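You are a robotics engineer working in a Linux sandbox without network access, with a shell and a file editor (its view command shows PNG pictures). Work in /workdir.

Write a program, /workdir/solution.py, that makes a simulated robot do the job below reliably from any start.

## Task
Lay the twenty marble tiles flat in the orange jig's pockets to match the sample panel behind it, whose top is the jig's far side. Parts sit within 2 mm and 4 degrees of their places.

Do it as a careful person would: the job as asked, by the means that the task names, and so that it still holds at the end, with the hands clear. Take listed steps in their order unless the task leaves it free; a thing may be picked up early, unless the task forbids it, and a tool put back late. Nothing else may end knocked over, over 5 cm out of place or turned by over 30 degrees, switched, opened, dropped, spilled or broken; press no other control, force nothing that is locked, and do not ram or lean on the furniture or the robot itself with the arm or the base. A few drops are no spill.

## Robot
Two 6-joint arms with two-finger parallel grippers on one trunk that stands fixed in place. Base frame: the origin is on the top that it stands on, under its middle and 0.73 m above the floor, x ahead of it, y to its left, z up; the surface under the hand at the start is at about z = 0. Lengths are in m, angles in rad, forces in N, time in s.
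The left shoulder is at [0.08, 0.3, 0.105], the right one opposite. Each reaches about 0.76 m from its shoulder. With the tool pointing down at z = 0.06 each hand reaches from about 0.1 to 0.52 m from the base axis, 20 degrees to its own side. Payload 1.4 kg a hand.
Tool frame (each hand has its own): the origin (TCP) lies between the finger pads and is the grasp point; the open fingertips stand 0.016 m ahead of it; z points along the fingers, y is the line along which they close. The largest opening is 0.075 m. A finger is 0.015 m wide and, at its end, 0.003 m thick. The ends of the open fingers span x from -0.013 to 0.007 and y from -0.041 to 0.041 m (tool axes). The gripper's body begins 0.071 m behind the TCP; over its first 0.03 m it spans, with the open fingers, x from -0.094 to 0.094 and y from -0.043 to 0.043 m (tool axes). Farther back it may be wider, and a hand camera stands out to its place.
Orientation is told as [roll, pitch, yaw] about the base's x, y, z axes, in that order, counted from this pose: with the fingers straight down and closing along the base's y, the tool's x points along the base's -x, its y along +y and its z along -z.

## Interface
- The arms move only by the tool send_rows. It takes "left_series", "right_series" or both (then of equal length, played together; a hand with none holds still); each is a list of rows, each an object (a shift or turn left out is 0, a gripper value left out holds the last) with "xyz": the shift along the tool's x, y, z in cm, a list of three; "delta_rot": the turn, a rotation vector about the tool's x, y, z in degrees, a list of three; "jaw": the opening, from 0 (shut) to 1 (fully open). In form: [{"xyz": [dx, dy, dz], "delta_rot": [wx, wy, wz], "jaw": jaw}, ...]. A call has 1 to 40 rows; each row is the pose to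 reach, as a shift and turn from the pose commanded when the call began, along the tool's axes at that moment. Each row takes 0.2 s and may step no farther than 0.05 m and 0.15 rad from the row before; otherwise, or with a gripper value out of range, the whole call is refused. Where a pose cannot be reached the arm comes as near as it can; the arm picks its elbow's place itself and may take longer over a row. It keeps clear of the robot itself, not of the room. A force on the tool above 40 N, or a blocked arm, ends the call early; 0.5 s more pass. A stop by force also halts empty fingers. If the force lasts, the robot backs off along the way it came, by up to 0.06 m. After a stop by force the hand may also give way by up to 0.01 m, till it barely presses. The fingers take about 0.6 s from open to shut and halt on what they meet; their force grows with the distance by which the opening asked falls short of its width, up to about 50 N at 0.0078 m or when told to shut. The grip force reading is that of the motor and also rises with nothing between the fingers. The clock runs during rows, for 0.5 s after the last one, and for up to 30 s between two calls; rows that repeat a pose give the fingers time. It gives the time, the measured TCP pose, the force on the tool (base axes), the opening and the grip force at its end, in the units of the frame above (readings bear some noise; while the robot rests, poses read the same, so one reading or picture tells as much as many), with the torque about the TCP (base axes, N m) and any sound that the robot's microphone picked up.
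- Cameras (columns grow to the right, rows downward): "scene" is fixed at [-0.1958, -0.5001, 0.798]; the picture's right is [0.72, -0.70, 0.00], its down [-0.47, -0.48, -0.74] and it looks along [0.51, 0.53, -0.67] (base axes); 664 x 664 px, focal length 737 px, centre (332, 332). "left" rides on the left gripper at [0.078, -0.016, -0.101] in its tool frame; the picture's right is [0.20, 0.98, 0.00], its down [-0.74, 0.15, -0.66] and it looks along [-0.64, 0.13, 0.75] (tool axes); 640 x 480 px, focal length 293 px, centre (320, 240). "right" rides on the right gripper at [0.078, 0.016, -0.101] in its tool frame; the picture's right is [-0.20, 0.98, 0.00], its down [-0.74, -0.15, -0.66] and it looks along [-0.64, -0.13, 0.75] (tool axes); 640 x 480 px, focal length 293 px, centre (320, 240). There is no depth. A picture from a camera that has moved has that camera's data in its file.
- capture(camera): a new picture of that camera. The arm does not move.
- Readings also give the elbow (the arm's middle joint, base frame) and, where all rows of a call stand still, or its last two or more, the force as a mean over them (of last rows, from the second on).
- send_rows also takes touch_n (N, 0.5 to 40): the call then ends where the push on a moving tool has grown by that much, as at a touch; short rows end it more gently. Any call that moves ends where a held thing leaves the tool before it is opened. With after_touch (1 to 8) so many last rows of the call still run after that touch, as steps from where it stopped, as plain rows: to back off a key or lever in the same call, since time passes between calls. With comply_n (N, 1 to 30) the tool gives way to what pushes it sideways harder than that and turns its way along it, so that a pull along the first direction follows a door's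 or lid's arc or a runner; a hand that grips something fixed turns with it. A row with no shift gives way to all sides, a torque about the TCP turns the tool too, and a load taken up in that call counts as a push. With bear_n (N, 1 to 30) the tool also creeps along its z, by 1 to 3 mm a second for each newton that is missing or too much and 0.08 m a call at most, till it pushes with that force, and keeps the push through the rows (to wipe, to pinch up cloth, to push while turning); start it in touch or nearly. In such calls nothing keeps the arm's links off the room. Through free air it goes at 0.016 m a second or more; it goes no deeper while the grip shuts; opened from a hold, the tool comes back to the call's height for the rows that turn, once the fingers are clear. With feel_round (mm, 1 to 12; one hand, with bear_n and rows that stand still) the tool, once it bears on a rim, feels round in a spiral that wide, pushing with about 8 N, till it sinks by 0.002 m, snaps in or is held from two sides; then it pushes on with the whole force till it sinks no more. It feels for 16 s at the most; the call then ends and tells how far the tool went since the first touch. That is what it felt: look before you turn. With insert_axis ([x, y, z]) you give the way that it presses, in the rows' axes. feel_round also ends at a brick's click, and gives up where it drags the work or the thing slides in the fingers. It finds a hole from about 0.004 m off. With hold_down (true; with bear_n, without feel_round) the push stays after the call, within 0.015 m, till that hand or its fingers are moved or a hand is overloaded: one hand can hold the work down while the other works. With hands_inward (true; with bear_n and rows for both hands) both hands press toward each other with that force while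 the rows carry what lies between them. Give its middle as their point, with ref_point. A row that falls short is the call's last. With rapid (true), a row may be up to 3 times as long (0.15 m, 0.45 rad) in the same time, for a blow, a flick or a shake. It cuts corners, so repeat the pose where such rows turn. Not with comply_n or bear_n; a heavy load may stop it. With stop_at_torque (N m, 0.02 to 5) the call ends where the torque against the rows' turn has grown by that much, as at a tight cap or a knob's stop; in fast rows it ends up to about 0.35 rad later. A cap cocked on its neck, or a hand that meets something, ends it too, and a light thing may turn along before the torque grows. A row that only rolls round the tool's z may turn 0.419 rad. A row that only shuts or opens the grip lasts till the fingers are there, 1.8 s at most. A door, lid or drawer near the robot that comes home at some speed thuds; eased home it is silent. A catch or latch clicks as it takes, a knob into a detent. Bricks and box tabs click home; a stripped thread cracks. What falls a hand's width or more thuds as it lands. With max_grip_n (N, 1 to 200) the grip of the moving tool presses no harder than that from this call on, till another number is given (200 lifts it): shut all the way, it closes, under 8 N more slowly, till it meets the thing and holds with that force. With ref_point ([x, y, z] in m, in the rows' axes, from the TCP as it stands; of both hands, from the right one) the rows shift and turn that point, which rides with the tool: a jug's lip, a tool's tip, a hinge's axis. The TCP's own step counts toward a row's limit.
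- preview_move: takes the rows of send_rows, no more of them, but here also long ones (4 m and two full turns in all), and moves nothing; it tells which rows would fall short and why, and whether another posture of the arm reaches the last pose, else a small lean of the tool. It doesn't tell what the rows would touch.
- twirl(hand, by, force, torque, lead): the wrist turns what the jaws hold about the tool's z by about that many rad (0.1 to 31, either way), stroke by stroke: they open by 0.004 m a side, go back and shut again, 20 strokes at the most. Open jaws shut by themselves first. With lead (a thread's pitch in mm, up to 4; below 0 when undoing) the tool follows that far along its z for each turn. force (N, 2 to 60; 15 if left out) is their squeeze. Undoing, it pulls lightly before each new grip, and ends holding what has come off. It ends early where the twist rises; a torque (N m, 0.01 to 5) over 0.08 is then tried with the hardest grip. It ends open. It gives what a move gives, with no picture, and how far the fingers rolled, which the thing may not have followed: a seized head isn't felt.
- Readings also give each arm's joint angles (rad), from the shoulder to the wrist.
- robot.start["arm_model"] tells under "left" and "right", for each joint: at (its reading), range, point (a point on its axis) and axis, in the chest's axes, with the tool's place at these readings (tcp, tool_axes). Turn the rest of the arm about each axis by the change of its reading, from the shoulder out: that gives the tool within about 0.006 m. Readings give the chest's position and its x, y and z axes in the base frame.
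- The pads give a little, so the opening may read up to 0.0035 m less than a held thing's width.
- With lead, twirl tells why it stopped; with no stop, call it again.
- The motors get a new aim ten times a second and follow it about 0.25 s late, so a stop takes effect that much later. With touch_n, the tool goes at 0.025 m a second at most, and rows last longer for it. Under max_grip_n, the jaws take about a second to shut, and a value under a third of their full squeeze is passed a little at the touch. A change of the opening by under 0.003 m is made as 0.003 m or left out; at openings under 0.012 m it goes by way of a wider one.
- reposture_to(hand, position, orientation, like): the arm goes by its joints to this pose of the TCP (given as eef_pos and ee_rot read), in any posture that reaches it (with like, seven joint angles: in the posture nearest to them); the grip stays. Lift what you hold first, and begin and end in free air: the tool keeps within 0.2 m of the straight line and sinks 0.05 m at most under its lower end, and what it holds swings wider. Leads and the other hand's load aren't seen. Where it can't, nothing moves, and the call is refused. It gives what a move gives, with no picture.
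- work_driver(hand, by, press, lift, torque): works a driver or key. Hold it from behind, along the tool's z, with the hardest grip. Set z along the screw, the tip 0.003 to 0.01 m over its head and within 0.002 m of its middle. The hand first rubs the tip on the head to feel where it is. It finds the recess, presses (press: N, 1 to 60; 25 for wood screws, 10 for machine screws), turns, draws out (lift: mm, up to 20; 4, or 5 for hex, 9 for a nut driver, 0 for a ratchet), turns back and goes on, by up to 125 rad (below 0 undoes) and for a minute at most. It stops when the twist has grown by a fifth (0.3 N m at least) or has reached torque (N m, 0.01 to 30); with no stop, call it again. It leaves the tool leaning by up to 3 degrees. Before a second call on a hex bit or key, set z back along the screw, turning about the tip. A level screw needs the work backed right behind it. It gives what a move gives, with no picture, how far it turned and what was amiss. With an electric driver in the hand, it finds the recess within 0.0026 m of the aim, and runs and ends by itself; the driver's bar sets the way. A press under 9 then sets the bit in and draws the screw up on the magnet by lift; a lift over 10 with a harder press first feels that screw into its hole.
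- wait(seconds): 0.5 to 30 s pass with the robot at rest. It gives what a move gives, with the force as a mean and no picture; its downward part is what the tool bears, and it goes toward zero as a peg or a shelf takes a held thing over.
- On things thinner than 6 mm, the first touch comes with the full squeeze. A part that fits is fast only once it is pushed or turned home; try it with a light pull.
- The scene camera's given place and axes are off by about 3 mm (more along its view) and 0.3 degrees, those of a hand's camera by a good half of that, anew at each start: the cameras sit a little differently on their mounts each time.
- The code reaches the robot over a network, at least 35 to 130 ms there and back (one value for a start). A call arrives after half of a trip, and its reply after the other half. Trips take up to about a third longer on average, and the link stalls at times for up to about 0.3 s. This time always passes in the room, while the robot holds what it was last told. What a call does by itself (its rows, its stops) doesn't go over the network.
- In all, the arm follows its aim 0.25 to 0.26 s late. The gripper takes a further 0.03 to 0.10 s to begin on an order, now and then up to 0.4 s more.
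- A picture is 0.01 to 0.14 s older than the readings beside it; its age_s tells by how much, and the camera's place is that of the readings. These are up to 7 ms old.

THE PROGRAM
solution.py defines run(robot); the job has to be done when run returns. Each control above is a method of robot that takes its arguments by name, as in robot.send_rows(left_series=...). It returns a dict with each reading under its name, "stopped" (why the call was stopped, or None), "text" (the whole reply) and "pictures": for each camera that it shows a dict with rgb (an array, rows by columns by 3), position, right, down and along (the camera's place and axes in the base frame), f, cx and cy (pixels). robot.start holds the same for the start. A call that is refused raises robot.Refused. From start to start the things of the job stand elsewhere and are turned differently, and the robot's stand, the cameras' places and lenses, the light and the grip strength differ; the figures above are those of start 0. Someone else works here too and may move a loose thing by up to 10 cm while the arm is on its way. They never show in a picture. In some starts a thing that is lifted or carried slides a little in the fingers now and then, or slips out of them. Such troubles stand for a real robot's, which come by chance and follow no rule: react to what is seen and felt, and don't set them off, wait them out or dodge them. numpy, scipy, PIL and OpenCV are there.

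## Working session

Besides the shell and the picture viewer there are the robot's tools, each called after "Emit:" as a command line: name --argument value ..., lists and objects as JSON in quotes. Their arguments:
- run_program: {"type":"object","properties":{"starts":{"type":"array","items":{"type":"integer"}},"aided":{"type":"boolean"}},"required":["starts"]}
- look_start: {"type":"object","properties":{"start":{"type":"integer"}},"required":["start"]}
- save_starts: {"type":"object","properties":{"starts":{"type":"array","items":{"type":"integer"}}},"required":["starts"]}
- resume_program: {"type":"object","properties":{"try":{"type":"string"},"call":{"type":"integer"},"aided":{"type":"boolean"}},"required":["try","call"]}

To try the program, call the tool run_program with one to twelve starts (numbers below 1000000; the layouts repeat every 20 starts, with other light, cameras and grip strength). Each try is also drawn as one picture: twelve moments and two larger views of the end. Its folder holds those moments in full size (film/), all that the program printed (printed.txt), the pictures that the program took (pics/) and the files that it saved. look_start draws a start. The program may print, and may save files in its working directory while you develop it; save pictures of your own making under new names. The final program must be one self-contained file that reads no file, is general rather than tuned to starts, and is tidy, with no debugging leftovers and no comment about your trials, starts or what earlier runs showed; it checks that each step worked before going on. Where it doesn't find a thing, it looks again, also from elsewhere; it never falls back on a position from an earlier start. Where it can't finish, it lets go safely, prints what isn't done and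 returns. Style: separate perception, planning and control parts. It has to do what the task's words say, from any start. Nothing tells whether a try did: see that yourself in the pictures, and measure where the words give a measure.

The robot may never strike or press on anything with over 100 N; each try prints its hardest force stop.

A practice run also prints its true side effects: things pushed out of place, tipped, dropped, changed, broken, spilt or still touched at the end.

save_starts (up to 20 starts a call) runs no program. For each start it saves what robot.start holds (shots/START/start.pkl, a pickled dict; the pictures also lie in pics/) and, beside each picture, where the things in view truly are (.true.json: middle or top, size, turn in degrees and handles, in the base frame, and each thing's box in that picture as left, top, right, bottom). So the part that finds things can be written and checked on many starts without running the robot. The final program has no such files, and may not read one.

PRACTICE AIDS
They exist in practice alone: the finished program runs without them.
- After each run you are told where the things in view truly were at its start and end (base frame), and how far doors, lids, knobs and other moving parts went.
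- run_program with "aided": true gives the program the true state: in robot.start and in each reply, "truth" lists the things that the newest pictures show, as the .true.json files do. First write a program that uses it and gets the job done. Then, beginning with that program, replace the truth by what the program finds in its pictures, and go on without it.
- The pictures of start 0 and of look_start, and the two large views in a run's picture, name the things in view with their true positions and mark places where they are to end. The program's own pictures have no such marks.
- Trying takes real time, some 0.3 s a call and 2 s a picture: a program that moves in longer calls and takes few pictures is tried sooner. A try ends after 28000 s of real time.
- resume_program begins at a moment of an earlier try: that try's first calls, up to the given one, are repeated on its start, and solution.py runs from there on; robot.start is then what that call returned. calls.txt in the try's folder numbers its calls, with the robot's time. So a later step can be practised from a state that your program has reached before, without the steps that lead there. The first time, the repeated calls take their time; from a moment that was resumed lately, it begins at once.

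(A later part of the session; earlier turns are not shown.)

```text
[628 1050s]    look inn [0.3, -0.3, -0.1, -0.0, 0.1, -0.0] jig 752/0.99 meas 0 loose 0 
[628 1050s]      doubt 4:+0.4 12:+0.8 15:-1.7 0:+0.5 10:+0.6 7:-0.4 1:+2.1 8:+1.5 11:+1.0 16:-0.4 6:+0.5 9:+0.3 3:+1.2 17:+1.2 14:-0.0 18:+2.4 13:-0.1 19:+1.9
[630 1057s]    look inn [0.2, -0.0, -0.6, -0.0, -0.0, 0.0] jig 960/0.97 meas 0 loose 0 
[630 1057s]      doubt 4:+0.9 7:+2.0 11:+0.3 9:+2.0 13:+0.6
[632 1064s]    look inn [-0.7, 0.0, -0.2, -0.0, -0.2, -0.1] jig 970/0.98 meas 0 loose 0 
[632 1064s]      doubt 4:+1.6 11:-2.3
[634 1073s]    look inn [1.3, -0.5, -1.1, -0.1, 0.4, -0.0] jig 721/0.98 meas 0 loose 0 
[634 1073s]      doubt 4:+2.1 11:+0.9
[636 1082s]    look inn [0.3, 0.2, 0.2, -0.1, 0.0, 0.1] jig 939/0.98 meas 0 loose 0 
[636 1082s]   inspected 8 6 9 6 6 5 5 11 6 7 6 8 6 6 5 6 9 9 6 7
All twenty tiles lie in their pockets.
[637 1087s] END cpu 156

start 23: the program ran to its end; ended at 1045 s after 611 calls; force stops 0; side effects: none; picture: runs/015_start23/film.png
truly, at the start (base frame, m): white marble tile middle [0.15, -0.015, 0.008], turned -76.0 degrees; white marble tile middle [0.361, -0.278, 0.008], turned -69.0 degrees; green marble tile middle [0.286, 0.352, 0.008], turned -85.0 degrees; green marble tile middle [0.248, -0.142, 0.008], turned -120.0 degrees; red marble square middle [0.561, 0.298, 0.008], turned 111.0 degrees; white marble tile middle [0.239, 0.227, 0.008], turned -130.0 degrees; yellow marble square middle [0.229, -0.274, 0.008], turned -35.0 degrees; green marble tile middle [0.345, 0.398, 0.008], turned -58.0 degrees; white marble tile middle [0.099, -0.169, 0.008], turned 109.0 degrees; green marble tile middle [0.215, 0.328, 0.008], turned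 -123.0 degrees; green marble tile middle [0.372, 0.228, 0.008], turned -87.0 degrees; green marble tile middle [0.38, -0.17, 0.008], turned -87.0 degrees; white marble tile middle [0.307, -0.161, 0.008], turned 80.0 degrees; white marble tile middle [0.531, -0.18, 0.008], turned -70.0 degrees; yellow marble square middle [0.483, 0.013, 0.008], turned 75.0 degrees; green marble tile middle [0.309, 0.244, 0.008], turned -84.0 degrees
truly, at the end (base frame, m): white marble tile middle [0.423, 0.08, 0.016], turned 90.0 degrees; white marble tile middle [0.288, -0.026, 0.016], turned 180.0 degrees; green marble tile middle [0.333, 0.08, 0.016], turned -90.0 degrees; green marble tile middle [0.379, -0.026, 0.016], turned 0.0 degrees; red marble square middle [0.303, 0.004, 0.016], turned 90.0 degrees; white marble tile middle [0.364, 0.11, 0.016], turned 90.0 degrees; yellow marble square middle [0.393, 0.005, 0.016], turned -90.0 degrees; green marble tile middle [0.317, 0.124, 0.016], turned 0.0 degrees; white marble tile middle [0.378, 0.065, 0.016], turned 0.0 degrees; green marble tile middle [0.272, 0.11, 0.016], turned -90.0 degrees; green marble tile middle [0.408, 0.036, 0.016], turned -180.0 degrees; green marble tile middle [0.423, -0.01, 0.016], turned -90.0 degrees; white marble tile middle [0.273, 0.021, 0.016], turned 90.0 degrees; white marble tile middle [0.318, 0.035, 0.016], turned 0.0 degrees; yellow marble square middle [0.303, 0.094, 0.016], turned -90.0 degrees; green marble tile middle [0.288, 0.066, 0.016], turned 0.0 degrees
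6s] RESCUE left white [57, 27, 15] [0.273, 0.035, 0.031] yaw 36 tilt 1 w 27 tip [273.0, 35.0, 30.0] tilt 0
[568 945s]    look inn [0.9, 1.0, -0.3, -0.0, -0.1, 0.1] jig 547/0.99 meas 0 loose 1 
[568 945s]      doubt 12:+0.6 18:+1.1 17:-1.2 19:-0.1 14:+1.1
[573 957s] SETBACK a white tile slipped out of the fingers
Setback: a white tile slipped out of the fingers
[574 960s] HUNT white [57, 27, 15] [0.195, 0.024, 0.047] yaw 40 tilt 0 0.075
[576 967s]    look inn [-0.0, -1.2, -1.3, -0.1, -0.2, -0.0] jig 144/1.00 meas 1 loose 1 
[576 967s]      doubt 12:+1.9 19:+0.4 14:+1.1
[576 967s]   hunted True
[576 967s] PICK left white [57, 27, 15] [0.195, 0.029, 0.007] yaw 48 tilt 0 w 27 tilt 0 rim True pocket 15
[578 976s]    look inn [1.2, -0.6, -0.4, 0.2, -0.1, 0.0] jig 418/0.99 meas 1 loose 1 
[578 976s]      doubt 12:+2.0 14:+1.1
[581 980s]    look inn [0.6, -0.2, 0.3, -0.1, 0.1, 0.0] jig 294/0.98 meas 1 loose 1 
[581 980s]      doubt 12:+2.0 14:+1.1
[584 983s]    look inn [0.3, 0.1, -0.2, -0.0, 0.1, 0.0] jig 295/0.97 meas 1 loose 1 
[584 983s]      doubt 12:+2.0 14:+1.1
[589 990s] LAY 15
[591 993s]    look inn [-0.4, -0.2, -0.2, 0.1, -0.0, -0.0] jig 741/0.98 meas 0 loose 0 held 1.00/0.70 [0.4, -0.3, 0.7, 0.1, 0.3, 0.3]
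[595 996s]    look inn [0.3, 0.4, 0.5, -0.0, 0.0, 0.1] jig 796/0.98 meas 0 loose 0 held 1.00/0.68 [0.1, -0.3, 1.0, 0.1, 0.7, 0.4]
[595 996s]   ease from [-0.6, 0.1, 8.2, 0.0, 0.6, 0.3]
[596 1001s]   eased True [0.2, -0.3, 1.4, -0.2, 0.4, -0.0]
[600 1005s]    look inn [0.2, -0.3, -1.2, 0.1, -0.0, -0.0] jig 943/0.98 meas 0 loose 0 
[600 1005s]      doubt 15:-0.2
[600 1005s]   laid 20 seating -0.2 [-0.0, 1.0, 2.6, 11.5, 0.0, 0.0]
[602 1012s]    look inn [-0.2, 0.4, -0.0, -0.3, -0.0, -0.1] jig 944/0.97 meas 0 loose 0 
[602 1012s] INSPECT
[604 1015s]    look inn [-0.7, 0.1, -0.4, -0.2, -0.1, -0.1] jig 925/0.97 meas 0 loose 0 
[604 1015s]      doubt 4:+0.3 3:+1.9 12:-0.1 13:+1.0 0:-0.6 10:-0.4 11:+1.5 5:+1.5 1:+0.2 8:+0.1 2:-0.4 16:-0.7 18:+1.3 17:+1.1 7:+1.0 9:+0.2 19:-0.4 14:-0.2 15:-0.1
[606 1024s]    look inn [0.4, 1.0, -0.1, -0.1, -0.0, -0.0] jig 953/0.98 meas 0 loose 0 
[606 1024s]      doubt 4:-0.3 12:+2.2 17:+1.9 14:+1.8
[608 1031s]    look inn [0.3, -1.1, -0.3, 0.1, -0.1, 0.1] jig 996/0.97 meas 0 loose 0 
[608 1031s]      doubt 4:+1.8
[610 1038s]    look inn [-0.3, 0.2, -0.9, -0.3, 0.2, -0.1] jig 703/0.96 meas 0 loose 0 
[610 1038s]   inspected 10 7 9 5 3 6 7 6 7 7 7 9 8 8 8 8 8 9 11 8
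All twenty tiles lie in their pockets.
[611 1045s] END cpu 174

start 24: the program ran to its end; ended at 1266 s after 735 calls; force stops 0; side effects: none; picture: runs/015_start24/film.png
truly, at the start (base frame, m): white marble tile middle [0.172, -0.027, 0.008], turned -88.0 degrees; white marble tile middle [0.367, -0.158, 0.008], turned -97.0 degrees; green marble tile middle [0.301, 0.457, 0.008], turned -101.0 degrees; green marble tile middle [0.299, -0.146, 0.008], turned -112.0 degrees; red marble square middle [0.486, 0.193, 0.008], turned 108.0 degrees; white marble tile middle [0.158, 0.266, 0.008], turned -92.0 degrees; yellow marble square middle [0.444, -0.147, 0.008], turned 90.0 degrees; green marble tile middle [0.355, 0.466, 0.008], turned -81.0 degrees; white marble tile middle [0.116, -0.104, 0.008], turned 153.0 degrees; green marble tile middle [0.232, 0.353, 0.008], turned -36.0 degrees; green marble tile middle [0.355, 0.379, 0.008], turned -90.0 degrees; green marble tile middle [0.373, -0.023, 0.008], turned -95.0 degrees; white marble tile middle [0.303, -0.01, 0.008], turned -4.0 degrees; white marble tile middle [0.503, -0.071, 0.008], turned -91.0 degrees; yellow marble square middle [0.499, 0.37, 0.008], turned -97.0 degrees; green marble tile middle [0.305, 0.309, 0.008], turned -75.0 degrees
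truly, at the end (base frame, m): white marble tile middle [0.318, 0.134, 0.016], turned 0.0 degrees; white marble tile middle [0.288, 0.074, 0.016], turned -180.0 degrees; green marble tile middle [0.272, 0.211, 0.016], turned -90.0 degrees; green marble tile middle [0.378, 0.074, 0.016], turned 0.0 degrees; red marble square middle [0.394, 0.195, 0.016], turned 90.0 degrees; white marble tile middle [0.363, 0.21, 0.016], turned -90.0 degrees; yellow marble square middle [0.393, 0.105, 0.016], turned -180.0 degrees; green marble tile middle [0.317, 0.226, 0.016], turned -180.0 degrees; white marble tile middle [0.273, 0.121, 0.016], turned -90.0 degrees; green marble tile middle [0.287, 0.166, 0.016], turned 0.0 degrees; green marble tile middle [0.332, 0.18, 0.016], turned 90.0 degrees; green marble tile middle [0.423, 0.089, 0.016], turned -90.0 degrees; white marble tile middle [0.333, 0.09, 0.016], turned 89.0 degrees; white marble tile middle [0.378, 0.165, 0.016], turned -180.0 degrees; yellow marble square middle [0.302, 0.195, 0.016], turned -180.0 degrees; green marble tile middle [0.363, 0.121, 0.016], turned 90.0 degrees
1, 0.2, -0.0, -0.1, 0.0, 0.0] jig 835/0.98 meas 0 loose 1 
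[684 1163s]      doubt 16:-1.0 6:+1.1 5:+0.8 8:+0.5 15:+2.5 7:+0.6 9:-0.1
[693 1182s]    look inn [-0.1, -0.2, -0.3, -0.1, 0.2, -0.1] jig 298/0.96 meas 0 loose 0 held 1.00/0.66 [-1.1, -1.0, 1.2, -0.6, 2.1, 0.2]
[693 1182s]      doubt 16:-1.0 6:+1.1 5:+0.8 8:+0.5 15:+2.5 7:+0.6 9:-0.1
[698 1190s] PUT white [57, 27, 15] [0.401, 0.316, 0.008] yaw -160 tilt 0
[699 1193s] HUNT white [57, 27, 15] [0.401, 0.316, 0.008] yaw -160 tilt 0 0.075
[701 1197s]    look inn [-0.7, 0.4, -1.9, -0.3, 0.1, 0.1] jig 495/0.98 meas 1 loose 1 
[701 1197s]      doubt 16:-1.0 6:+1.1 5:+0.8 8:+0.5 7:+0.6 9:-0.1
[701 1197s]   hunted True
[703 1201s]    look inn [-0.1, 0.2, 0.8, 0.0, -0.3, 0.0] jig 608/0.99 meas 0 loose 1 
[703 1201s]      doubt 8:+2.1 9:+0.9
[703 1201s] PICK left white [57, 27, 15] [0.402, 0.316, 0.008] yaw 20 tilt 0 w 57 tilt 0 rim True pocket 2
[705 1208s]    look inn [1.0, -1.6, -0.3, -0.0, 0.2, -0.1] jig 292/0.99 meas 1 loose 1 
[705 1208s]      doubt 8:+2.1 9:+0.9
[708 1211s]    look inn [0.1, -0.3, 0.3, 0.1, -0.0, -0.0] jig 225/1.00 meas 1 loose 1 
[708 1211s]      doubt 8:+2.1 9:+0.9
[713 1216s]    look inn [0.1, 0.6, -0.4, -0.0, -0.0, 0.0] jig 205/0.99 meas 1 loose 1 
[713 1216s]      doubt 8:+2.1 9:+0.9
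[717 1223s] LAY 2
[719 1225s]    look inn [1.0, 0.1, 0.2, 0.1, 0.2, -0.0] jig 833/0.98 meas 0 loose 0 held 0.89/0.44 [-0.3, 0.0, 0.7, 1.4, -0.0, 0.3]
[723 1229s]    look inn [-0.1, -0.3, 0.2, 0.1, -0.0, -0.0] jig 969/0.98 meas 0 loose 0 held 1.00/0.50 [-0.2, -0.3, 0.3, -0.2, 0.2, 0.1]
[723 1229s]   ease from [-0.2, 0.4, 8.6, -1.9, 0.1, -0.3]
[724 1234s]   eased True [0.5, 0.9, 0.3, -0.3, 0.1, 0.0]
[728 1238s]    look inn [0.6, -0.4, -0.3, 0.1, 0.1, -0.0] jig 946/0.99 meas 0 loose 0 
[728 1238s]      doubt 2:+1.8
[728 1238s]   laid 20 seating 1.8 [0.4, 0.4, 0.0, 0.0, 0.0, 0.0]
[728 1238s] INSPECT
[730 1245s]    look inn [0.3, 1.1, -0.4, -0.4, 0.0, -0.0] jig 943/0.98 meas 0 loose 0 
[730 1245s]      doubt 4:-0.7 16:+1.3 5:-0.6 12:+0.6 8:-1.7 11:-0.4 15:-0.8 10:+0.4 14:+0.5 18:+1.2 19:+0.4 1:+0.7 7:+0.5 0:+2.1 17:-0.1 9:+0.7 3:-1.2 2:+1.3
[732 1253s]    look inn [0.6, -0.8, 0.3, 0.2, -0.0, 0.1] jig 923/0.99 meas 0 loose 0 
[732 1253s]      doubt 4:+1.1 8:+1.6 11:+2.2 10:+0.5 19:+0.7 17:+0.9
[734 1260s]    look inn [0.8, -0.7, 0.1, -0.0, 0.0, -0.1] jig 924/0.97 meas 0 loose 0 
[734 1260s]   inspected 10 7 5 8 3 6 5 5 6 3 5 7 6 11 6 7 10 3 11 4
All twenty tiles lie in their pockets.
[735 1266s] END cpu 203

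start 25: the program ran to its end; ended at 947 s after 649 calls; force stops 0; side effects: none; picture: runs/015_start25/film.png
truly, at the start (base frame, m): white marble tile middle [0.134, -0.17, 0.008], turned 61.0 degrees; white marble tile middle [0.374, -0.354, 0.008], turned -70.0 degrees; green marble tile middle [0.311, 0.259, 0.008], turned -112.0 degrees; green marble tile middle [0.203, -0.202, 0.008], turned -64.0 degrees; red marble square middle [0.523, 0.211, 0.008], turned 9.0 degrees; white marble tile middle [0.157, 0.067, 0.008], turned -91.0 degrees; yellow marble square middle [0.586, -0.249, 0.008], turned -77.0 degrees; green marble tile middle [0.369, 0.229, 0.008], turned -78.0 degrees; white marble tile middle [0.22, -0.302, 0.008], turned -95.0 degrees; green marble tile middle [0.136, 0.153, 0.008], turned -84.0 degrees; green marble tile middle [0.368, 0.113, 0.008], turned -96.0 degrees; green marble tile middle [0.377, -0.256, 0.008], turned -74.0 degrees; white marble tile middle [0.29, -0.239, 0.008], turned -109.0 degrees; white marble tile middle [0.462, -0.379, 0.008], turned 157.0 degrees; yellow marble square middle [0.255, 0.174, 0.008], turned 5.0 degrees; green marble tile middle [0.208, 0.134, 0.008], turned -96.0 degrees
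truly, at the end (base frame, m): white marble tile middle [0.424, -0.02, 0.016], turned -90.0 degrees; white marble tile middle [0.288, -0.125, 0.016], turned 0.0 degrees; green marble tile middle [0.272, 0.01, 0.016], turned -90.0 degrees; green marble tile middle [0.378, -0.126, 0.016], turned 180.0 degrees; red marble square middle [0.393, -0.005, 0.016], turned -90.0 degrees; white marble tile middle [0.362, 0.01, 0.016], turned -90.0 degrees; yellow marble square middle [0.393, -0.096, 0.016], turned -90.0 degrees; green marble tile middle [0.319, 0.025, 0.016], turned 180.0 degrees; white marble tile middle [0.272, -0.08, 0.016], turned -90.0 degrees; green marble tile middle [0.287, -0.034, 0.016], turned -180.0 degrees; green marble tile middle [0.333, -0.019, 0.016], turned -90.0 degrees; green marble tile middle [0.423, -0.111, 0.016], turned -90.0 degrees; white marble tile middle [0.318, -0.065, 0.016], turned 180.0 degrees; white marble tile middle [0.332, -0.11, 0.016], turned 90.0 degrees; yellow marble square middle [0.303, -0.005, 0.016], turned -1.0 degrees; green marble tile middle [0.408, -0.066, 0.016], turned -180.0 degrees
0.0, -0.0, 0.1] jig 864/0.93 meas 0 loose 1 held 0.86/0.74 [-0.6, 0.0, 0.1, -0.0, -1.7, -0.0]
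[600 853s]   ease from [-0.3, -0.3, 9.4, -0.2, -0.1, 0.2]
[601 858s]   eased True [0.0, 0.3, -0.3, 0.0, -0.2, 0.0]
[605 861s]    look inn [-0.2, 0.2, -0.0, -0.1, 0.0, -0.0] jig 833/0.97 meas 0 loose 1 
[605 861s]      doubt 9:+1.2
[605 861s]   laid 19 seating 1.2 [0.4, 0.4, 0.0, 0.0, 0.0, 1.2]
[605 861s] PICK right white [57, 27, 15] [0.133, -0.164, 0.007] yaw 60 tilt 0 w 27 tilt 10 rim False pocket 1
[607 865s]    look inn [-0.2, -0.2, -2.0, 0.2, -0.2, 0.0] jig 81/0.99 meas 1 loose 1 
[607 865s]      doubt 9:+1.2
[610 869s]    look inn [-0.3, -0.3, -0.0, 0.2, -0.2, 0.0] jig 81/0.99 meas 1 loose 1 
[610 869s]      doubt 9:+1.2
[615 883s]    look inn [-0.6, 0.1, -0.5, -0.0, 0.0, 0.0] jig 303/0.98 meas 0 loose 0 held 0.98/0.35 [0.5, 0.8, -0.3, 2.2, -0.4, 0.3]
[620 891s] PUT white [57, 27, 15] [0.49, -0.188, 0.008] yaw -100 tilt 0
[620 891s] PICK right white [57, 27, 15] [0.49, -0.188, 0.008] yaw -100 tilt 0 w 57 tilt 10 rim True pocket 1
[622 895s]    look inn [0.2, -0.2, 0.1, 0.1, 0.1, 0.0] jig 0/0.00 meas 1 loose 1 
[626 899s]    look inn [-0.6, 0.1, 1.1, -0.0, 0.2, 0.0] jig 53/0.94 meas 1 loose 1 
[628 903s] LAY 1
[631 906s]    look inn [-0.5, -0.1, -1.0, -0.1, -0.2, -0.2] jig 702/0.98 meas 0 loose 0 held 0.99/0.70 [-1.1, 0.4, 1.0, -0.1, 2.6, 0.1]
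[635 910s]    look inn [0.4, -0.2, 0.1, -0.0, 0.1, -0.0] jig 823/0.98 meas 0 loose 0 held 1.00/0.72 [-0.6, 0.1, 0.2, -0.1, 0.1, 0.1]
[635 910s]   ease from [0.7, 0.1, 7.2, 0.2, -2.3, -0.1]
[636 914s]   eased True [0.2, 0.6, 3.0, -0.1, -0.7, 0.0]
[640 918s]    look inn [-0.4, 0.5, -0.4, -0.1, -0.1, -0.0] jig 760/0.98 meas 0 loose 0 
[640 918s]   laid 20 seating 3.4 [0.4, 0.4, 0.0, 0.0, 0.0, 0.0]
[640 918s] INSPECT
[642 922s]    look inn [0.6, 0.5, 0.1, 0.1, 0.0, 0.0] jig 902/0.99 meas 0 loose 0 
[642 922s]      doubt 11:+0.4 14:+1.2 10:-1.0 3:+0.1 12:+0.8 13:+0.5 6:+0.4 15:+0.3 7:+0.3 18:+1.7 17:+1.0 2:-1.1 16:+1.1 5:+0.0 19:-0.2 0:+1.4 4:+1.1 8:+0.6 9:+1.1
[644 930s]    look inn [-0.6, 0.5, -0.1, -0.1, -0.1, 0.0] jig 926/0.99 meas 0 loose 0 
[644 930s]      doubt 14:+1.8 10:+1.0 17:+2.0 4:+0.9
[646 936s]    look inn [0.9, -0.3, -0.2, 0.1, 0.2, 0.0] jig 961/0.98 meas 0 loose 0 
[646 936s]      doubt 10:+2.2 4:+2.3
[648 941s]    look inn [0.3, -0.6, 0.2, 0.1, 0.1, -0.0] jig 595/0.98 meas 0 loose 0 
[648 941s]   inspected 8 5 6 7 3 9 6 6 7 7 4 7 6 7 6 6 5 9 9 4
All twenty tiles lie in their pockets.
[649 947s] END cpu 134

start 27: the program ran to its end; ended at 910 s after 601 calls; force stops 0; side effects: none; picture: runs/015_start27/film.png
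truly, at the start (base frame, m): white marble tile middle [0.159, -0.072, 0.008], turned -104.0 degrees; white marble tile middle [0.3, -0.205, 0.008], turned -94.0 degrees; green marble tile middle [0.254, 0.401, 0.008], turned -106.0 degrees; green marble tile middle [0.245, -0.228, 0.008], turned -101.0 degrees; red marble square middle [0.146, 0.116, 0.008], turned -94.0 degrees; white marble tile middle [0.154, 0.285, 0.008], turned -67.0 degrees; yellow marble square middle [0.039, -0.162, 0.008], turned -45.0 degrees; green marble tile middle [0.328, 0.375, 0.008], turned -91.0 degrees; white marble tile middle [0.077, -0.078, 0.008], turned -71.0 degrees; green marble tile middle [0.204, 0.424, 0.008], turned -92.0 degrees; green marble tile middle [0.296, 0.297, 0.008], turned -90.0 degrees; green marble tile middle [0.331, -0.097, 0.008], turned -85.0 degrees; white marble tile middle [0.267, -0.082, 0.008], turned -95.0 degrees; white marble tile middle [0.445, -0.086, 0.008], turned -150.0 degrees; yellow marble square middle [0.413, 0.444, 0.008], turned -24.0 degrees; green marble tile middle [0.215, 0.289, 0.008], turned -81.0 degrees
truly, at the end (base frame, m): white marble tile middle [0.313, 0.161, 0.016], turned -90.0 degrees; white marble tile middle [0.238, 0.024, 0.016], turned 180.0 degrees; green marble tile middle [0.269, 0.175, 0.016], turned -180.0 degrees; green marble tile middle [0.374, 0.04, 0.016], turned -90.0 degrees; red marble square middle [0.253, 0.054, 0.016], turned 180.0 degrees; white marble tile middle [0.374, 0.13, 0.016], turned -90.0 degrees; yellow marble square middle [0.253, 0.145, 0.016], turned 0.0 degrees; green marble tile middle [0.283, 0.13, 0.016], turned -90.0 degrees; white marble tile middle [0.223, 0.07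, 0.016], turned -90.0 degrees; green marble tile middle [0.223, 0.16, 0.016], turned -90.0 degrees; green marble tile middle [0.313, 0.071, 0.016], turned -90.0 degrees; green marble tile middle [0.328, 0.025, 0.016], turned -179.0 degrees; white marble tile middle [0.327, 0.115, 0.016], turned 180.0 degrees; white marble tile middle [0.284, 0.039, 0.016], turned 90.0 degrees; yellow marble square middle [0.343, 0.055, 0.016], turned -91.0 degrees; green marble tile middle [0.238, 0.114, 0.016], turned 0.0 degrees

[553 822s]    look inn [0.6, 0.4, -0.7, -0.2, -0.0, -0.0] jig 834/0.94 meas 0 loose 1 held 0.98/0.66 [0.1, 0.3, -0.2, -0.1, -0.6, 0.1]
[557 826s]    look inn [0.1, -0.4, 0.3, 0.1, 0.1, -0.1] jig 777/0.95 meas 0 loose 1 held 1.00/0.77 [-0.5, -0.3, 0.4, -0.1, -0.7, 0.3]
[559 828s]    look inn [-0.1, 0.1, 0.1, -0.0, 0.0, -0.1] jig 796/0.95 meas 0 loose 1 held 0.93/0.80 [-0.5, -0.4, 0.3, -0.1, -0.6, 0.3]
[559 828s]   ease from [-0.0, 0.5, 7.8, 0.2, 0.0, 0.2]
[560 832s]   eased True [0.4, -1.2, -0.9, -0.3, -0.0, -0.4]
[564 836s]    look inn [0.2, 0.3, -0.2, -0.0, -0.1, 0.1] jig 910/0.97 meas 0 loose 1 
[564 836s]      doubt 14:+1.3
[564 836s]   laid 19 seating 1.3 [-0.4, -0.4, 0.0, 0.0, 0.0, -1.2]
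[564 836s] DRAG left white [57, 27, 15] [0.145, 0.279, 0.008] yaw 114 tilt 0 [0.06 0.   0.  ] tilt 40
[566 841s]    look inn [-0.7, -0.7, -2.0, -0.1, -0.1, -0.1] jig 12/1.00 meas 1 loose 1 
[566 841s]      doubt 14:+1.3
[572 854s]    look inn [0.2, 0.3, 0.0, -0.3, 0.0, -0.0] jig 78/0.79 meas 1 loose 1 
[572 854s] PICK left white [57, 27, 15] [0.189, 0.276, 0.008] yaw 117 tilt 0 w 27 tilt 0 rim True pocket 1
[574 859s]    look inn [-0.7, -0.7, -1.3, -0.1, -0.2, 0.0] jig 81/0.95 meas 1 loose 1 
[577 862s]    look inn [-0.2, 0.2, -0.0, -0.1, -0.1, -0.0] jig 22/1.00 meas 1 loose 1 
[579 866s] LAY 1
[581 869s]    look inn [0.9, -0.5, 0.3, 0.2, 0.2, -0.0] jig 953/0.98 meas 0 loose 0 held 0.98/0.53 [-0.5, 0.3, 1.5, 0.7, -0.0, -0.1]
[589 875s]    look inn [-0.1, 0.2, 0.2, 0.1, -0.0, 0.0] jig 921/0.98 meas 0 loose 0 held 1.00/0.58 [-0.4, 0.2, 0.6, 0.9, -0.0, -0.1]
[589 875s]   ease from [-0.5, 0.7, 6.8, 0.3, -0.0, -0.0]
[590 880s]   eased True [0.3, 0.8, 1.7, 0.3, -0.3, 0.1]
[594 884s]    look inn [0.6, -0.1, -0.6, -0.0, 0.1, 0.0] jig 989/0.98 meas 0 loose 0 
[594 884s]      doubt 1:+1.3
[594 884s]   laid 20 seating 1.3 [-0.0, -0.4, 0.0, 0.0, 0.0, 0.0]
[594 884s] INSPECT
[596 890s]    look inn [-0.2, 0.8, -0.2, -0.3, -0.1, 0.0] jig 941/0.98 meas 0 loose 0 
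[596 890s]      doubt 0:+2.3 4:-1.3 5:+0.6 10:+0.6 8:-0.1 2:-0.2 12:+0.3 11:-0.0 3:-0.6 9:+0.6 7:+0.1 19:+1.3 16:+1.8 18:+0.6 17:+0.0 15:-1.1 6:+1.3 14:+0.5 1:+0.5
[598 898s]    look inn [0.4, -0.5, 0.1, 0.2, 0.0, 0.1] jig 931/0.97 meas 0 loose 0 
[598 898s]      doubt 10:+1.8 8:+2.3 3:+2.2 19:+2.0 17:+1.3 6:+1.7
[600 905s]    look inn [0.3, -0.2, -0.4, 0.1, -0.0, 0.0] jig 923/0.96 meas 0 loose 0 
[600 905s]   inspected 9 10 8 6 3 6 3 8 4 3 8 6 9 6 6 7 10 4 10 5
All twenty tiles lie in their pockets.
[601 910s] END cpu 129

start 28: the program ran to its end; ended at 925 s after 598 calls; force stops 0; side effects: none; picture: runs/015_start28/film.png
truly, at the start (base frame, m): white marble tile middle [0.159, -0.093, 0.008], turned 26.0 degrees; white marble tile middle [0.363, -0.296, 0.008], turned -7.0 degrees; green marble tile middle [0.318, 0.302, 0.008], turned -89.0 degrees; green marble tile middle [0.302, -0.298, 0.008], turned -95.0 degrees; red marble square middle [0.581, 0.192, 0.008], turned -132.0 degrees; white marble tile middle [0.17, 0.184, 0.008], turned -117.0 degrees; yellow marble square middle [0.455, -0.198, 0.008], turned 85.0 degrees; green marble tile middle [0.364, 0.268, 0.008], turned -93.0 degrees; white marble tile middle [0.17, -0.244, 0.008], turned 71.0 degrees; green marble tile middle [0.19, 0.301, 0.008], turned -56.0 degrees; green marble tile middle [0.37, 0.184, 0.008], turned -139.0 degrees; green marble tile middle [0.372, -0.211, 0.008], turned -100.0 degrees; white marble tile middle [0.254, -0.217, 0.008], turned -111.0 degrees; white marble tile middle [0.464, -0.297, 0.008], turned -74.0 degrees; yellow marble square middle [0.516, 0.357, 0.008], turned -13.0 degrees; green marble tile middle [0.201,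 0.102, 0.008], turned -66.0 degrees
truly, at the end (base frame, m): white marble tile middle [0.362, 0.06, 0.016], turned -90.0 degrees; white marble tile middle [0.333, -0.06, 0.016], turned 90.0 degrees; green marble tile middle [0.317, 0.075, 0.016], turned 180.0 degrees; green marble tile middle [0.378, -0.075, 0.016], turned 179.0 degrees; red marble square middle [0.393, 0.045, 0.016], turned -180.0 degrees; white marble tile middle [0.424, 0.03, 0.016], turned -90.0 degrees; yellow marble square middle [0.393, -0.045, 0.016], turned -1.0 degrees; green marble tile middle [0.288, 0.016, 0.016], turned 180.0 degrees; green marble tile middle [0.272, 0.06, 0.016], turned -90.0 degrees; green marble tile middle [0.363, -0.03, 0.016], turned -90.0 degrees; green marble tile middle [0.423, -0.06, 0.016], turned -90.0 degrees; white marble tile middle [0.378, 0.015, 0.016], turned 180.0 degrees; yellow marble square middle [0.303, 0.045, 0.016], turned -1.0 degrees; green marble tile middle [0.408, -0.014, 0.016], turned 0.0 degrees; red marble square middle [0.302, -0.045, 0.016], turned 90.0 degrees; white marble tile middle [0.319, -0.014, 0.016], turned 0.0 degrees

[532 818s]    look inn [0.9, 0.4, 0.1, -0.0, 0.0, -0.1] jig 933/0.99 meas 1 loose 1 
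[532 818s]      doubt 4:+1.6
[532 818s]   laid 19 seating 1.6 [-0.0, 0.4, 0.0, 0.0, 0.0, 0.0]
[532 818s] PICK left red [27, 27, 15] [0.5, 0.003, 0.007] yaw 41 tilt 0 w 27 tilt 20 rim True pocket 19
[534 822s]    look inn [-0.4, -0.0, 0.6, -0.0, -0.1, -0.0] jig 241/0.97 meas 1 loose 1 
[534 822s]      doubt 4:+1.6
[544 830s]    look inn [-0.4, -0.3, -0.9, -0.1, -0.2, -0.0] jig 299/0.98 meas 1 loose 1 
[544 830s]      doubt 4:+1.6
[554 839s] SETBACK the left hand is held off its place
Setback: the left hand is held off its place
[554 839s] PICK right red [27, 27, 15] [0.5, 0.003, 0.007] yaw 41 tilt 0 w 27 tilt 20 rim True pocket 19
[558 852s]    look inn [-2.7, -0.1, -0.1, -0.2, -0.2, 0.1] jig 258/0.98 meas 1 loose 1 
[558 852s]      doubt 4:+2.4
[562 856s]    look inn [0.0, -0.3, 0.1, -0.1, 0.0, 0.0] jig 331/0.94 meas 1 loose 1 
[562 856s]      doubt 4:+1.9
[565 859s]    look inn [0.7, -0.3, 0.5, 0.0, -0.0, -0.0] jig 327/0.92 meas 1 loose 1 
[565 859s]      doubt 4:+2.0
[575 868s]    look inn [-0.6, -0.1, -0.4, -0.1, -0.0, -0.0] jig 369/0.94 meas 1 loose 1 
[575 868s]      doubt 4:+1.9
[578 873s] LAY 19
[580 876s]    look inn [1.7, -0.3, -0.2, 0.3, 0.3, 0.0] jig 837/0.98 meas 0 loose 0 held 0.95/0.66 [-0.9, 0.1, 0.2, 0.1, 0.7, -0.1]
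[584 879s]    look inn [0.1, 0.5, 0.5, 0.0, 0.0, 0.0] jig 774/0.97 meas 0 loose 0 held 0.93/0.83 [0.1, 0.0, -0.4, -0.1, 0.7, 0.0]
[584 879s]   ease from [0.4, 0.2, 7.3, -0.1, 0.2, 0.2]
[585 884s]   eased True [1.1, -0.2, -0.6, 0.2, -0.4, -0.4]
[589 887s]    look inn [0.8, -0.6, -0.1, 0.0, -0.0, -0.1] jig 915/0.99 meas 0 loose 0 
[589 887s]      doubt 19:+1.0
[589 887s]   laid 20 seating 1.0 [-0.4, 0.4, 0.0, 0.0, 0.0, 0.0]
[589 887s] INSPECT
[591 894s]    look inn [0.5, 1.5, 0.4, -0.2, 0.0, 0.1] jig 912/0.99 meas 0 loose 0 
[591 894s]      doubt 10:-0.2 11:-1.3 3:+1.1 12:-0.2 8:+1.5 17:+1.5 6:-0.8 9:+1.0 15:+0.9 7:+1.1 16:+0.9 5:+0.6 2:+1.9 18:+1.1 14:+0.6 1:+2.3 13:+1.5 4:+1.9 19:-0.8
[593 905s]    look inn [-0.4, 0.2, -0.6, -0.1, -0.1, -0.1] jig 948/0.98 meas 0 loose 0 
[593 905s]      doubt 10:+0.2 9:+2.2 5:+1.7 19:+1.9
[595 912s]    look inn [-0.2, -0.0, -0.3, 0.0, -0.2, 0.0] jig 961/0.97 meas 0 loose 0 
[595 912s]      doubt 10:+2.2
[597 918s]    look inn [0.9, 0.1, 0.8, 0.0, 0.1, -0.1] jig 655/0.98 meas 0 loose 0 
[597 918s]   inspected 10 6 7 7 6 6 7 7 7 7 8 6 6 8 6 6 11 7 7 6
All twenty tiles lie in their pockets.
[598 925s] END cpu 154

start 31: the program ran to its end; ended at 882 s after 560 calls; force stops 0; side effects: none; picture: runs/015_start31/film.png
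truly, at the start (base frame, m): white marble tile middle [0.179, 0.138, 0.008], turned -117.0 degrees; white marble tile middle [0.366, -0.072, 0.008], turned -81.0 degrees; green marble tile middle [0.292, 0.542, 0.008], turned -102.0 degrees; green marble tile middle [0.17, 0.006, 0.008], turned -97.0 degrees; red marble square middle [0.186, 0.388, 0.008], turned -78.0 degrees; white marble tile middle [0.144, 0.44, 0.008], turned -176.0 degrees; yellow marble square middle [0.1, -0.079, 0.008], turned -96.0 degrees; green marble tile middle [0.352, 0.559, 0.008], turned -112.0 degrees; white marble tile middle [0.101, 0.019, 0.008], turned -80.0 degrees; green marble tile middle [0.226, 0.479, 0.008], turned 171.0 degrees; green marble tile middle [0.368, 0.443, 0.008], turned -96.0 degrees; green marble tile middle [0.356, 0.074, 0.008], turned -76.0 degrees; white marble tile middle [0.275, 0.038, 0.008], turned -82.0 degrees; white marble tile middle [0.464, -0.018, 0.008], turned -73.0 degrees; yellow marble square middle [0.239, 0.567, 0.008], turned 101.0 degrees; green marble tile middle [0.284, 0.415, 0.008], turned -101.0 degrees
truly, at the end (base frame, m): white marble tile middle [0.272, 0.221, 0.016], turned -90.0 degrees; white marble tile middle [0.333, 0.189, 0.016], turned -90.0 degrees; green marble tile middle [0.318, 0.326, 0.016], turned 180.0 degrees; green marble tile middle [0.378, 0.175, 0.016], turned 0.0 degrees; red marble square middle [0.302, 0.205, 0.016], turned -90.0 degrees; white marble tile middle [0.363, 0.311, 0.016], turned -90.0 degrees; yellow marble square middle [0.393, 0.205, 0.016], turned -90.0 degrees; green marble tile middle [0.333, 0.28, 0.016], turned -90.0 degrees; white marble tile middle [0.287, 0.174,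 0.016], turned 0.0 degrees; green marble tile middle [0.273, 0.31, 0.016], turned 90.0 degrees; green marble tile middle [0.363, 0.219, 0.016], turned -90.0 degrees; green marble tile middle [0.424, 0.19, 0.016], turned -90.0 degrees; white marble tile middle [0.318, 0.235, 0.016], turned -1.0 degrees; white marble tile middle [0.378, 0.265, 0.016], turned 0.0 degrees; yellow marble square middle [0.303, 0.295, 0.016], turned 91.0 degrees; green marble tile middle [0.288, 0.264, 0.016], turned 180.0 degrees
 jig 0/0.00 meas 2 loose 2 
[493 782s]    look inn [0.1, -0.3, 0.1, 0.1, 0.1, 0.0] jig 0/0.00 meas 2 loose 2 
[496 786s]    look inn [-0.1, 0.0, 0.6, 0.1, 0.0, -0.0] jig 0/0.00 meas 2 loose 2 
[510 799s]    look inn [0.4, -0.5, -0.6, 0.1, 0.1, 0.0] jig 0/0.00 meas 2 loose 2 
[516 807s] LAY 1
[518 811s]    look inn [-0.2, 0.6, 0.7, -0.3, -0.1, -0.1] jig 626/0.98 meas 0 loose 1 held 0.86/0.70 [-0.1, -0.2, 0.0, 0.1, -0.1, 0.2]
[522 814s]    look inn [-0.1, -0.1, -0.0, 0.1, 0.0, -0.0] jig 739/0.97 meas 0 loose 1 held 0.99/0.75 [-0.1, -0.1, 0.0, 0.0, -0.4, 0.1]
[522 814s]   ease from [0.2, 0.4, 8.3, -0.1, -0.0, -0.0]
[523 819s]   eased True [0.3, -0.6, 0.4, 0.0, -0.2, -0.0]
[527 823s]    look inn [-0.3, 0.7, -0.1, -0.2, -0.0, -0.0] jig 687/0.97 meas 0 loose 1 
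[527 823s]   laid 19 seating 3.8 [0.0, 0.0, 0.0, 0.0, 0.0, 0.0]
[527 823s] PICK left white [57, 27, 15] [0.47, -0.019, 0.008] yaw 106 tilt 0 w 27 tilt 20 rim True pocket 2
[529 827s]    look inn [-0.1, 0.2, -1.1, -0.2, -0.1, -0.0] jig 0/0.00 meas 1 loose 1 
[532 830s]    look inn [0.1, -0.3, 0.2, 0.2, 0.1, 0.0] jig 0/0.00 meas 1 loose 1 
[535 834s]    look inn [0.0, 0.0, 0.4, 0.0, 0.0, -0.0] jig 0/0.00 meas 1 loose 1 
[538 839s] LAY 2
[540 842s]    look inn [0.4, -0.2, 0.4, -0.1, 0.1, -0.1] jig 892/0.94 meas 0 loose 0 held 0.88/0.58 [-0.1, -0.4, -0.0, -0.1, -0.2, 0.3]
[544 846s]    look inn [0.2, 0.0, 0.3, -0.1, 0.0, 0.1] jig 1075/0.96 meas 0 loose 0 held 1.00/0.63 [-1.7, -0.4, 1.1, -0.1, 0.5, 0.4]
[548 849s]    look inn [-0.2, 0.3, 0.0, -0.0, 0.1, -0.0] jig 1091/0.96 meas 0 loose 0 held 0.98/0.64 [-1.7, -0.4, 1.0, -0.2, 0.5, 0.4]
[548 849s]   ease from [-0.0, 0.7, 7.0, -0.0, 0.1, -0.2]
[549 854s]   eased True [-1.3, 0.5, 1.7, 0.4, 0.1, 0.3]
[553 858s]    look inn [0.1, -0.6, 0.0, 0.1, -0.1, -0.1] jig 1004/0.95 meas 0 loose 0 
[553 858s]      doubt 2:+2.4
[553 858s]   laid 20 seating 2.4 [0.0, 0.0, 0.0, 0.0, 0.0, 0.0]
[553 858s] INSPECT
[555 862s]    look inn [0.7, 0.6, -0.6, -0.1, 0.1, 0.0] jig 914/0.97 meas 0 loose 0 
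[555 862s]      doubt 18:-0.9 6:+1.6 12:+0.2 4:+1.3 10:+0.9 19:+0.2 8:+0.1 17:-0.8 3:+0.3 7:-0.6 11:-0.8 14:+0.1 5:+1.7 9:+1.3 0:+1.7 16:+0.2 1:+0.5 2:+0.2
[557 870s]    look inn [-0.3, -0.6, 0.1, 0.1, -0.0, -0.0] jig 945/0.97 meas 0 loose 0 
[557 870s]      doubt 19:+1.2 17:+0.4
[559 877s]    look inn [0.6, 0.5, 0.0, -0.1, 0.1, 0.0] jig 944/0.98 meas 0 loose 0 
[559 877s]   inspected 14 6 6 10 5 5 8 9 8 5 8 6 6 5 7 6 11 4 12 5
All twenty tiles lie in their pockets.
[560 882s] END cpu 130

start 32: the program ran to its end; ended at 1021 s after 626 calls; force stops 0; side effects: none; picture: runs/015_start32/film.png
truly, at the start (base frame, m): white marble tile middle [0.177, -0.055, 0.008], turned -102.0 degrees; white marble tile middle [0.354, -0.149, 0.008], turned -106.0 degrees; green marble tile middle [0.345, 0.484, 0.008], turned -84.0 degrees; green marble tile middle [0.301, -0.175, 0.008], turned -85.0 degrees; red marble square middle [0.188, 0.369, 0.008], turned -130.0 degrees; white marble tile middle [0.177, 0.275, 0.008], turned -179.0 degrees; yellow marble square middle [0.453, 0.008, 0.008], turned -41.0 degrees; green marble tile middle [0.322, 0.42, 0.008], turned 7.0 degrees; white marble tile middle [0.223, -0.166, 0.008], turned -114.0 degrees; green marble tile middle [0.246, 0.343, 0.008], turned -81.0 degrees; green marble tile middle [0.369, -0.031, 0.008], turned -84.0 degrees; white marble tile middle [0.159, 0.062, 0.008], turned 107.0 degrees; white marble tile middle [0.446, -0.169, 0.008], turned -91.0 degrees; yellow marble square middle [0.493, 0.243, 0.008], turned 148.0 degrees; green marble tile middle [0.378, 0.339, 0.008], turned -82.0 degrees; red marble square middle [0.151, 0.152, 0.008], turned 50.0 degrees
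truly, at the end (base frame, m): white marble tile middle [0.318, 0.135, 0.016], turned 0.0 degrees; white marble tile middle [0.273, 0.12, 0.016], turned 90.0 degrees; green marble tile middle [0.319, 0.225, 0.016], turned -180.0 degrees; green marble tile middle [0.378, 0.074, 0.016], turned 0.0 degrees; red marble square middle [0.394, 0.194, 0.016], turned 180.0 degrees; white marble tile middle [0.378, 0.165, 0.016], turned 180.0 degrees; yellow marble square middle [0.393, 0.105, 0.016], turned -91.0 degrees; green marble tile middle [0.332, 0.179, 0.016], turned 90.0 degrees; white marble tile middle [0.287, 0.075, 0.016], turned 0.0 degrees; green marble tile middle [0.273, 0.21, 0.016], turned -90.0 degrees; green marble tile middle [0.288, 0.165, 0.016], turned 180.0 degrees; green marble tile middle [0.424, 0.09, 0.016], turned -90.0 degrees; white marble tile middle [0.362, 0.21, 0.016], turned -90.0 degrees; white marble tile middle [0.334, 0.09, 0.016], turned 90.0 degrees; yellow marble square middle [0.303, 0.195, 0.016], turned -180.0 degrees; green marble tile middle [0.363, 0.12, 0.016], turned 90.0 degrees
 laid 19 seating -0.9 [-3.5, -1.7, 5.0, 0.0, 0.0, 0.0]
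[581 921s]    look inn [0.2, 0.6, 0.1, -0.0, 0.1, -0.0] jig 851/0.94 meas 0 loose 1 
[581 921s] PICK left white [57, 27, 15] [0.173, 0.272, 0.008] yaw 1 tilt 0 w 57 tilt 25 rim False pocket 2
[583 924s]    look inn [1.4, -0.4, -1.8, -0.2, -0.2, -0.1] jig 95/0.96 meas 1 loose 1 
[586 928s]    look inn [-0.8, 0.5, 1.0, 0.0, 0.1, -0.0] jig 30/1.00 meas 1 loose 1 
[590 947s]    look inn [1.0, -0.1, -0.5, -0.3, 0.2, -0.0] jig 423/0.99 meas 0 loose 0 held 0.93/0.55 [-0.1, -0.4, -0.2, 0.1, -0.0, 0.0]
[594 953s] PUT white [57, 27, 15] [0.384, 0.308, 0.008] yaw -160 tilt 0
[594 953s] PICK left white [57, 27, 15] [0.384, 0.308, 0.008] yaw -160 tilt 0 w 57 tilt 0 rim True pocket 2
[596 960s]    look inn [0.5, -0.3, -0.4, -0.1, 0.2, -0.1] jig 297/0.99 meas 1 loose 1 
[599 963s]    look inn [-0.2, -0.2, 0.2, -0.0, -0.1, -0.1] jig 188/0.99 meas 1 loose 1 
[603 969s] LAY 2
[605 976s]    look inn [0.7, 1.3, -0.9, -0.0, 0.1, 0.1] jig 884/0.97 meas 0 loose 0 held 0.98/0.71 [0.0, -0.1, 1.2, -2.5, -0.1, -0.1]
[608 979s]    look inn [-0.1, -0.6, 0.5, 0.1, -0.1, 0.0] jig 1049/0.98 meas 0 loose 0 held 0.97/0.53 [0.0, 0.4, 0.6, -2.3, -0.0, 0.0]
[608 979s]   ease from [-0.4, -0.5, 9.5, -0.1, -0.2, 0.2]
[609 984s]   eased False [-0.5, -0.4, 4.5, -0.0, -0.0, -0.2]
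[612 985s]    look inn [-0.4, -0.7, -0.0, -0.0, -0.0, -0.1] jig 1053/0.98 meas 0 loose 0 held 0.85/0.73 [0.1, 0.3, 0.5, 0.3, -0.1, 0.2]
[612 985s]   ease from [-0.2, -0.5, 8.3, 2.6, 0.1, 0.2]
[613 990s]   eased True [0.0, -0.9, -0.1, 0.3, -0.2, -0.1]
[617 994s]    look inn [0.7, 1.3, -0.3, -0.0, 0.1, 0.1] jig 1014/0.98 meas 0 loose 0 
[617 994s]      doubt 2:+1.6
[617 994s]   laid 20 seating 1.6 [0.0, 0.4, 0.0, 0.0, 0.0, 0.0]
[617 994s] INSPECT
[619 996s]    look inn [-0.2, -0.1, -0.0, -0.2, 0.1, -0.1] jig 899/0.98 meas 0 loose 0 
[619 996s]      doubt 19:+0.5 12:+0.0 0:+1.7 5:+0.9 8:+0.6 15:+2.0 11:-0.9 3:-0.6 10:-0.5 14:-0.0 6:+1.4 4:+1.5 9:+0.4 1:-0.5 17:-1.3 18:+2.3 16:+0.9 7:-0.9 2:+1.0
[621 1004s]    look inn [0.3, -0.6, 0.5, 0.2, 0.1, -0.1] jig 929/0.99 meas 0 loose 0 
[621 1004s]      doubt 19:+1.3 10:-0.4 6:+2.1 9:+1.7 17:+0.1
[623 1011s]    look inn [0.3, -0.9, -0.5, -0.0, -0.1, -0.2] jig 928/0.97 meas 0 loose 0 
[623 1011s]      doubt 17:+1.1
[625 1016s]    look inn [-1.3, 1.0, -0.8, 0.1, -0.3, -0.0] jig 563/0.99 meas 0 loose 0 
[625 1016s]   inspected 12 11 6 9 4 5 6 8 7 3 7 7 6 12 6 13 5 4 5 5
All twenty tiles lie in their pockets.
[626 1021s] END cpu 148
```

```bash
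cd /workdir; ls; wc -l parts/*; cat runs/015_start20/printed.txt | head -40; ls runs/015_start20/pics
```

```text
colst.py
dev.py
ed1.py
ed2.py
ed3.py
ed4.py
ev.sh
ex1.py
exbase.py
fin.py
fit004.pkl
jerr.py
jig0.py
jig1.py
jig2.py
kin.py
kin0.py
old
parts
pics
plot0.py
rect.py
runs
shots
showlog.py
solution.py
start0
sub.py
t1.py
t10.py
t11.py
t12.py
t13.py
t14.py
t15.py
t16.py
t17.py
t18.py
t19.py
t2.py
t20.py
t21.py
t22.py
t23.py
t24.py
t25.py
t26.py
t27.py
t28.py
t29.py
t3.py
t30.py
t31.py
t32.py
t33.py
t34.py
t35.py
t36.py
t4.py
t5.py
t6.py
t7.py
t8.py
t9.py
tips.py
tips2.py
v
   213 parts/a_head.py
   108 parts/a_kin.py
   471 parts/b_percept.py
   212 parts/b_psearch.py
    98 parts/b_qjig.py
    82 parts/c_calib.py
   199 parts/d_bench.py
   300 parts/e_plan.py
   165 parts/f_control.py
   440 parts/g_job.py
    78 parts/z_dev.py
    16 parts/zz_stress.py
  2382 total
[0 0s]    mount left 0.85 [1.9, -1.5, -1.8, -0.0, -0.0, 0.0]
[0 0s]    mount right 0.83 [-0.0, -1.2, -1.9, -0.0, -0.0, 0.0]
[6 12s] SETBACK the jig can't be found
Stopped: the jig can't be found
Not done: no tile is laid
[6 12s] END cpu 2
000_left.json
000_left.png
000_right.json
000_right.png
000_scene.json
000_scene.png
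004_scene.json
004_scene.png
007_scene.json
007_scene.png
```

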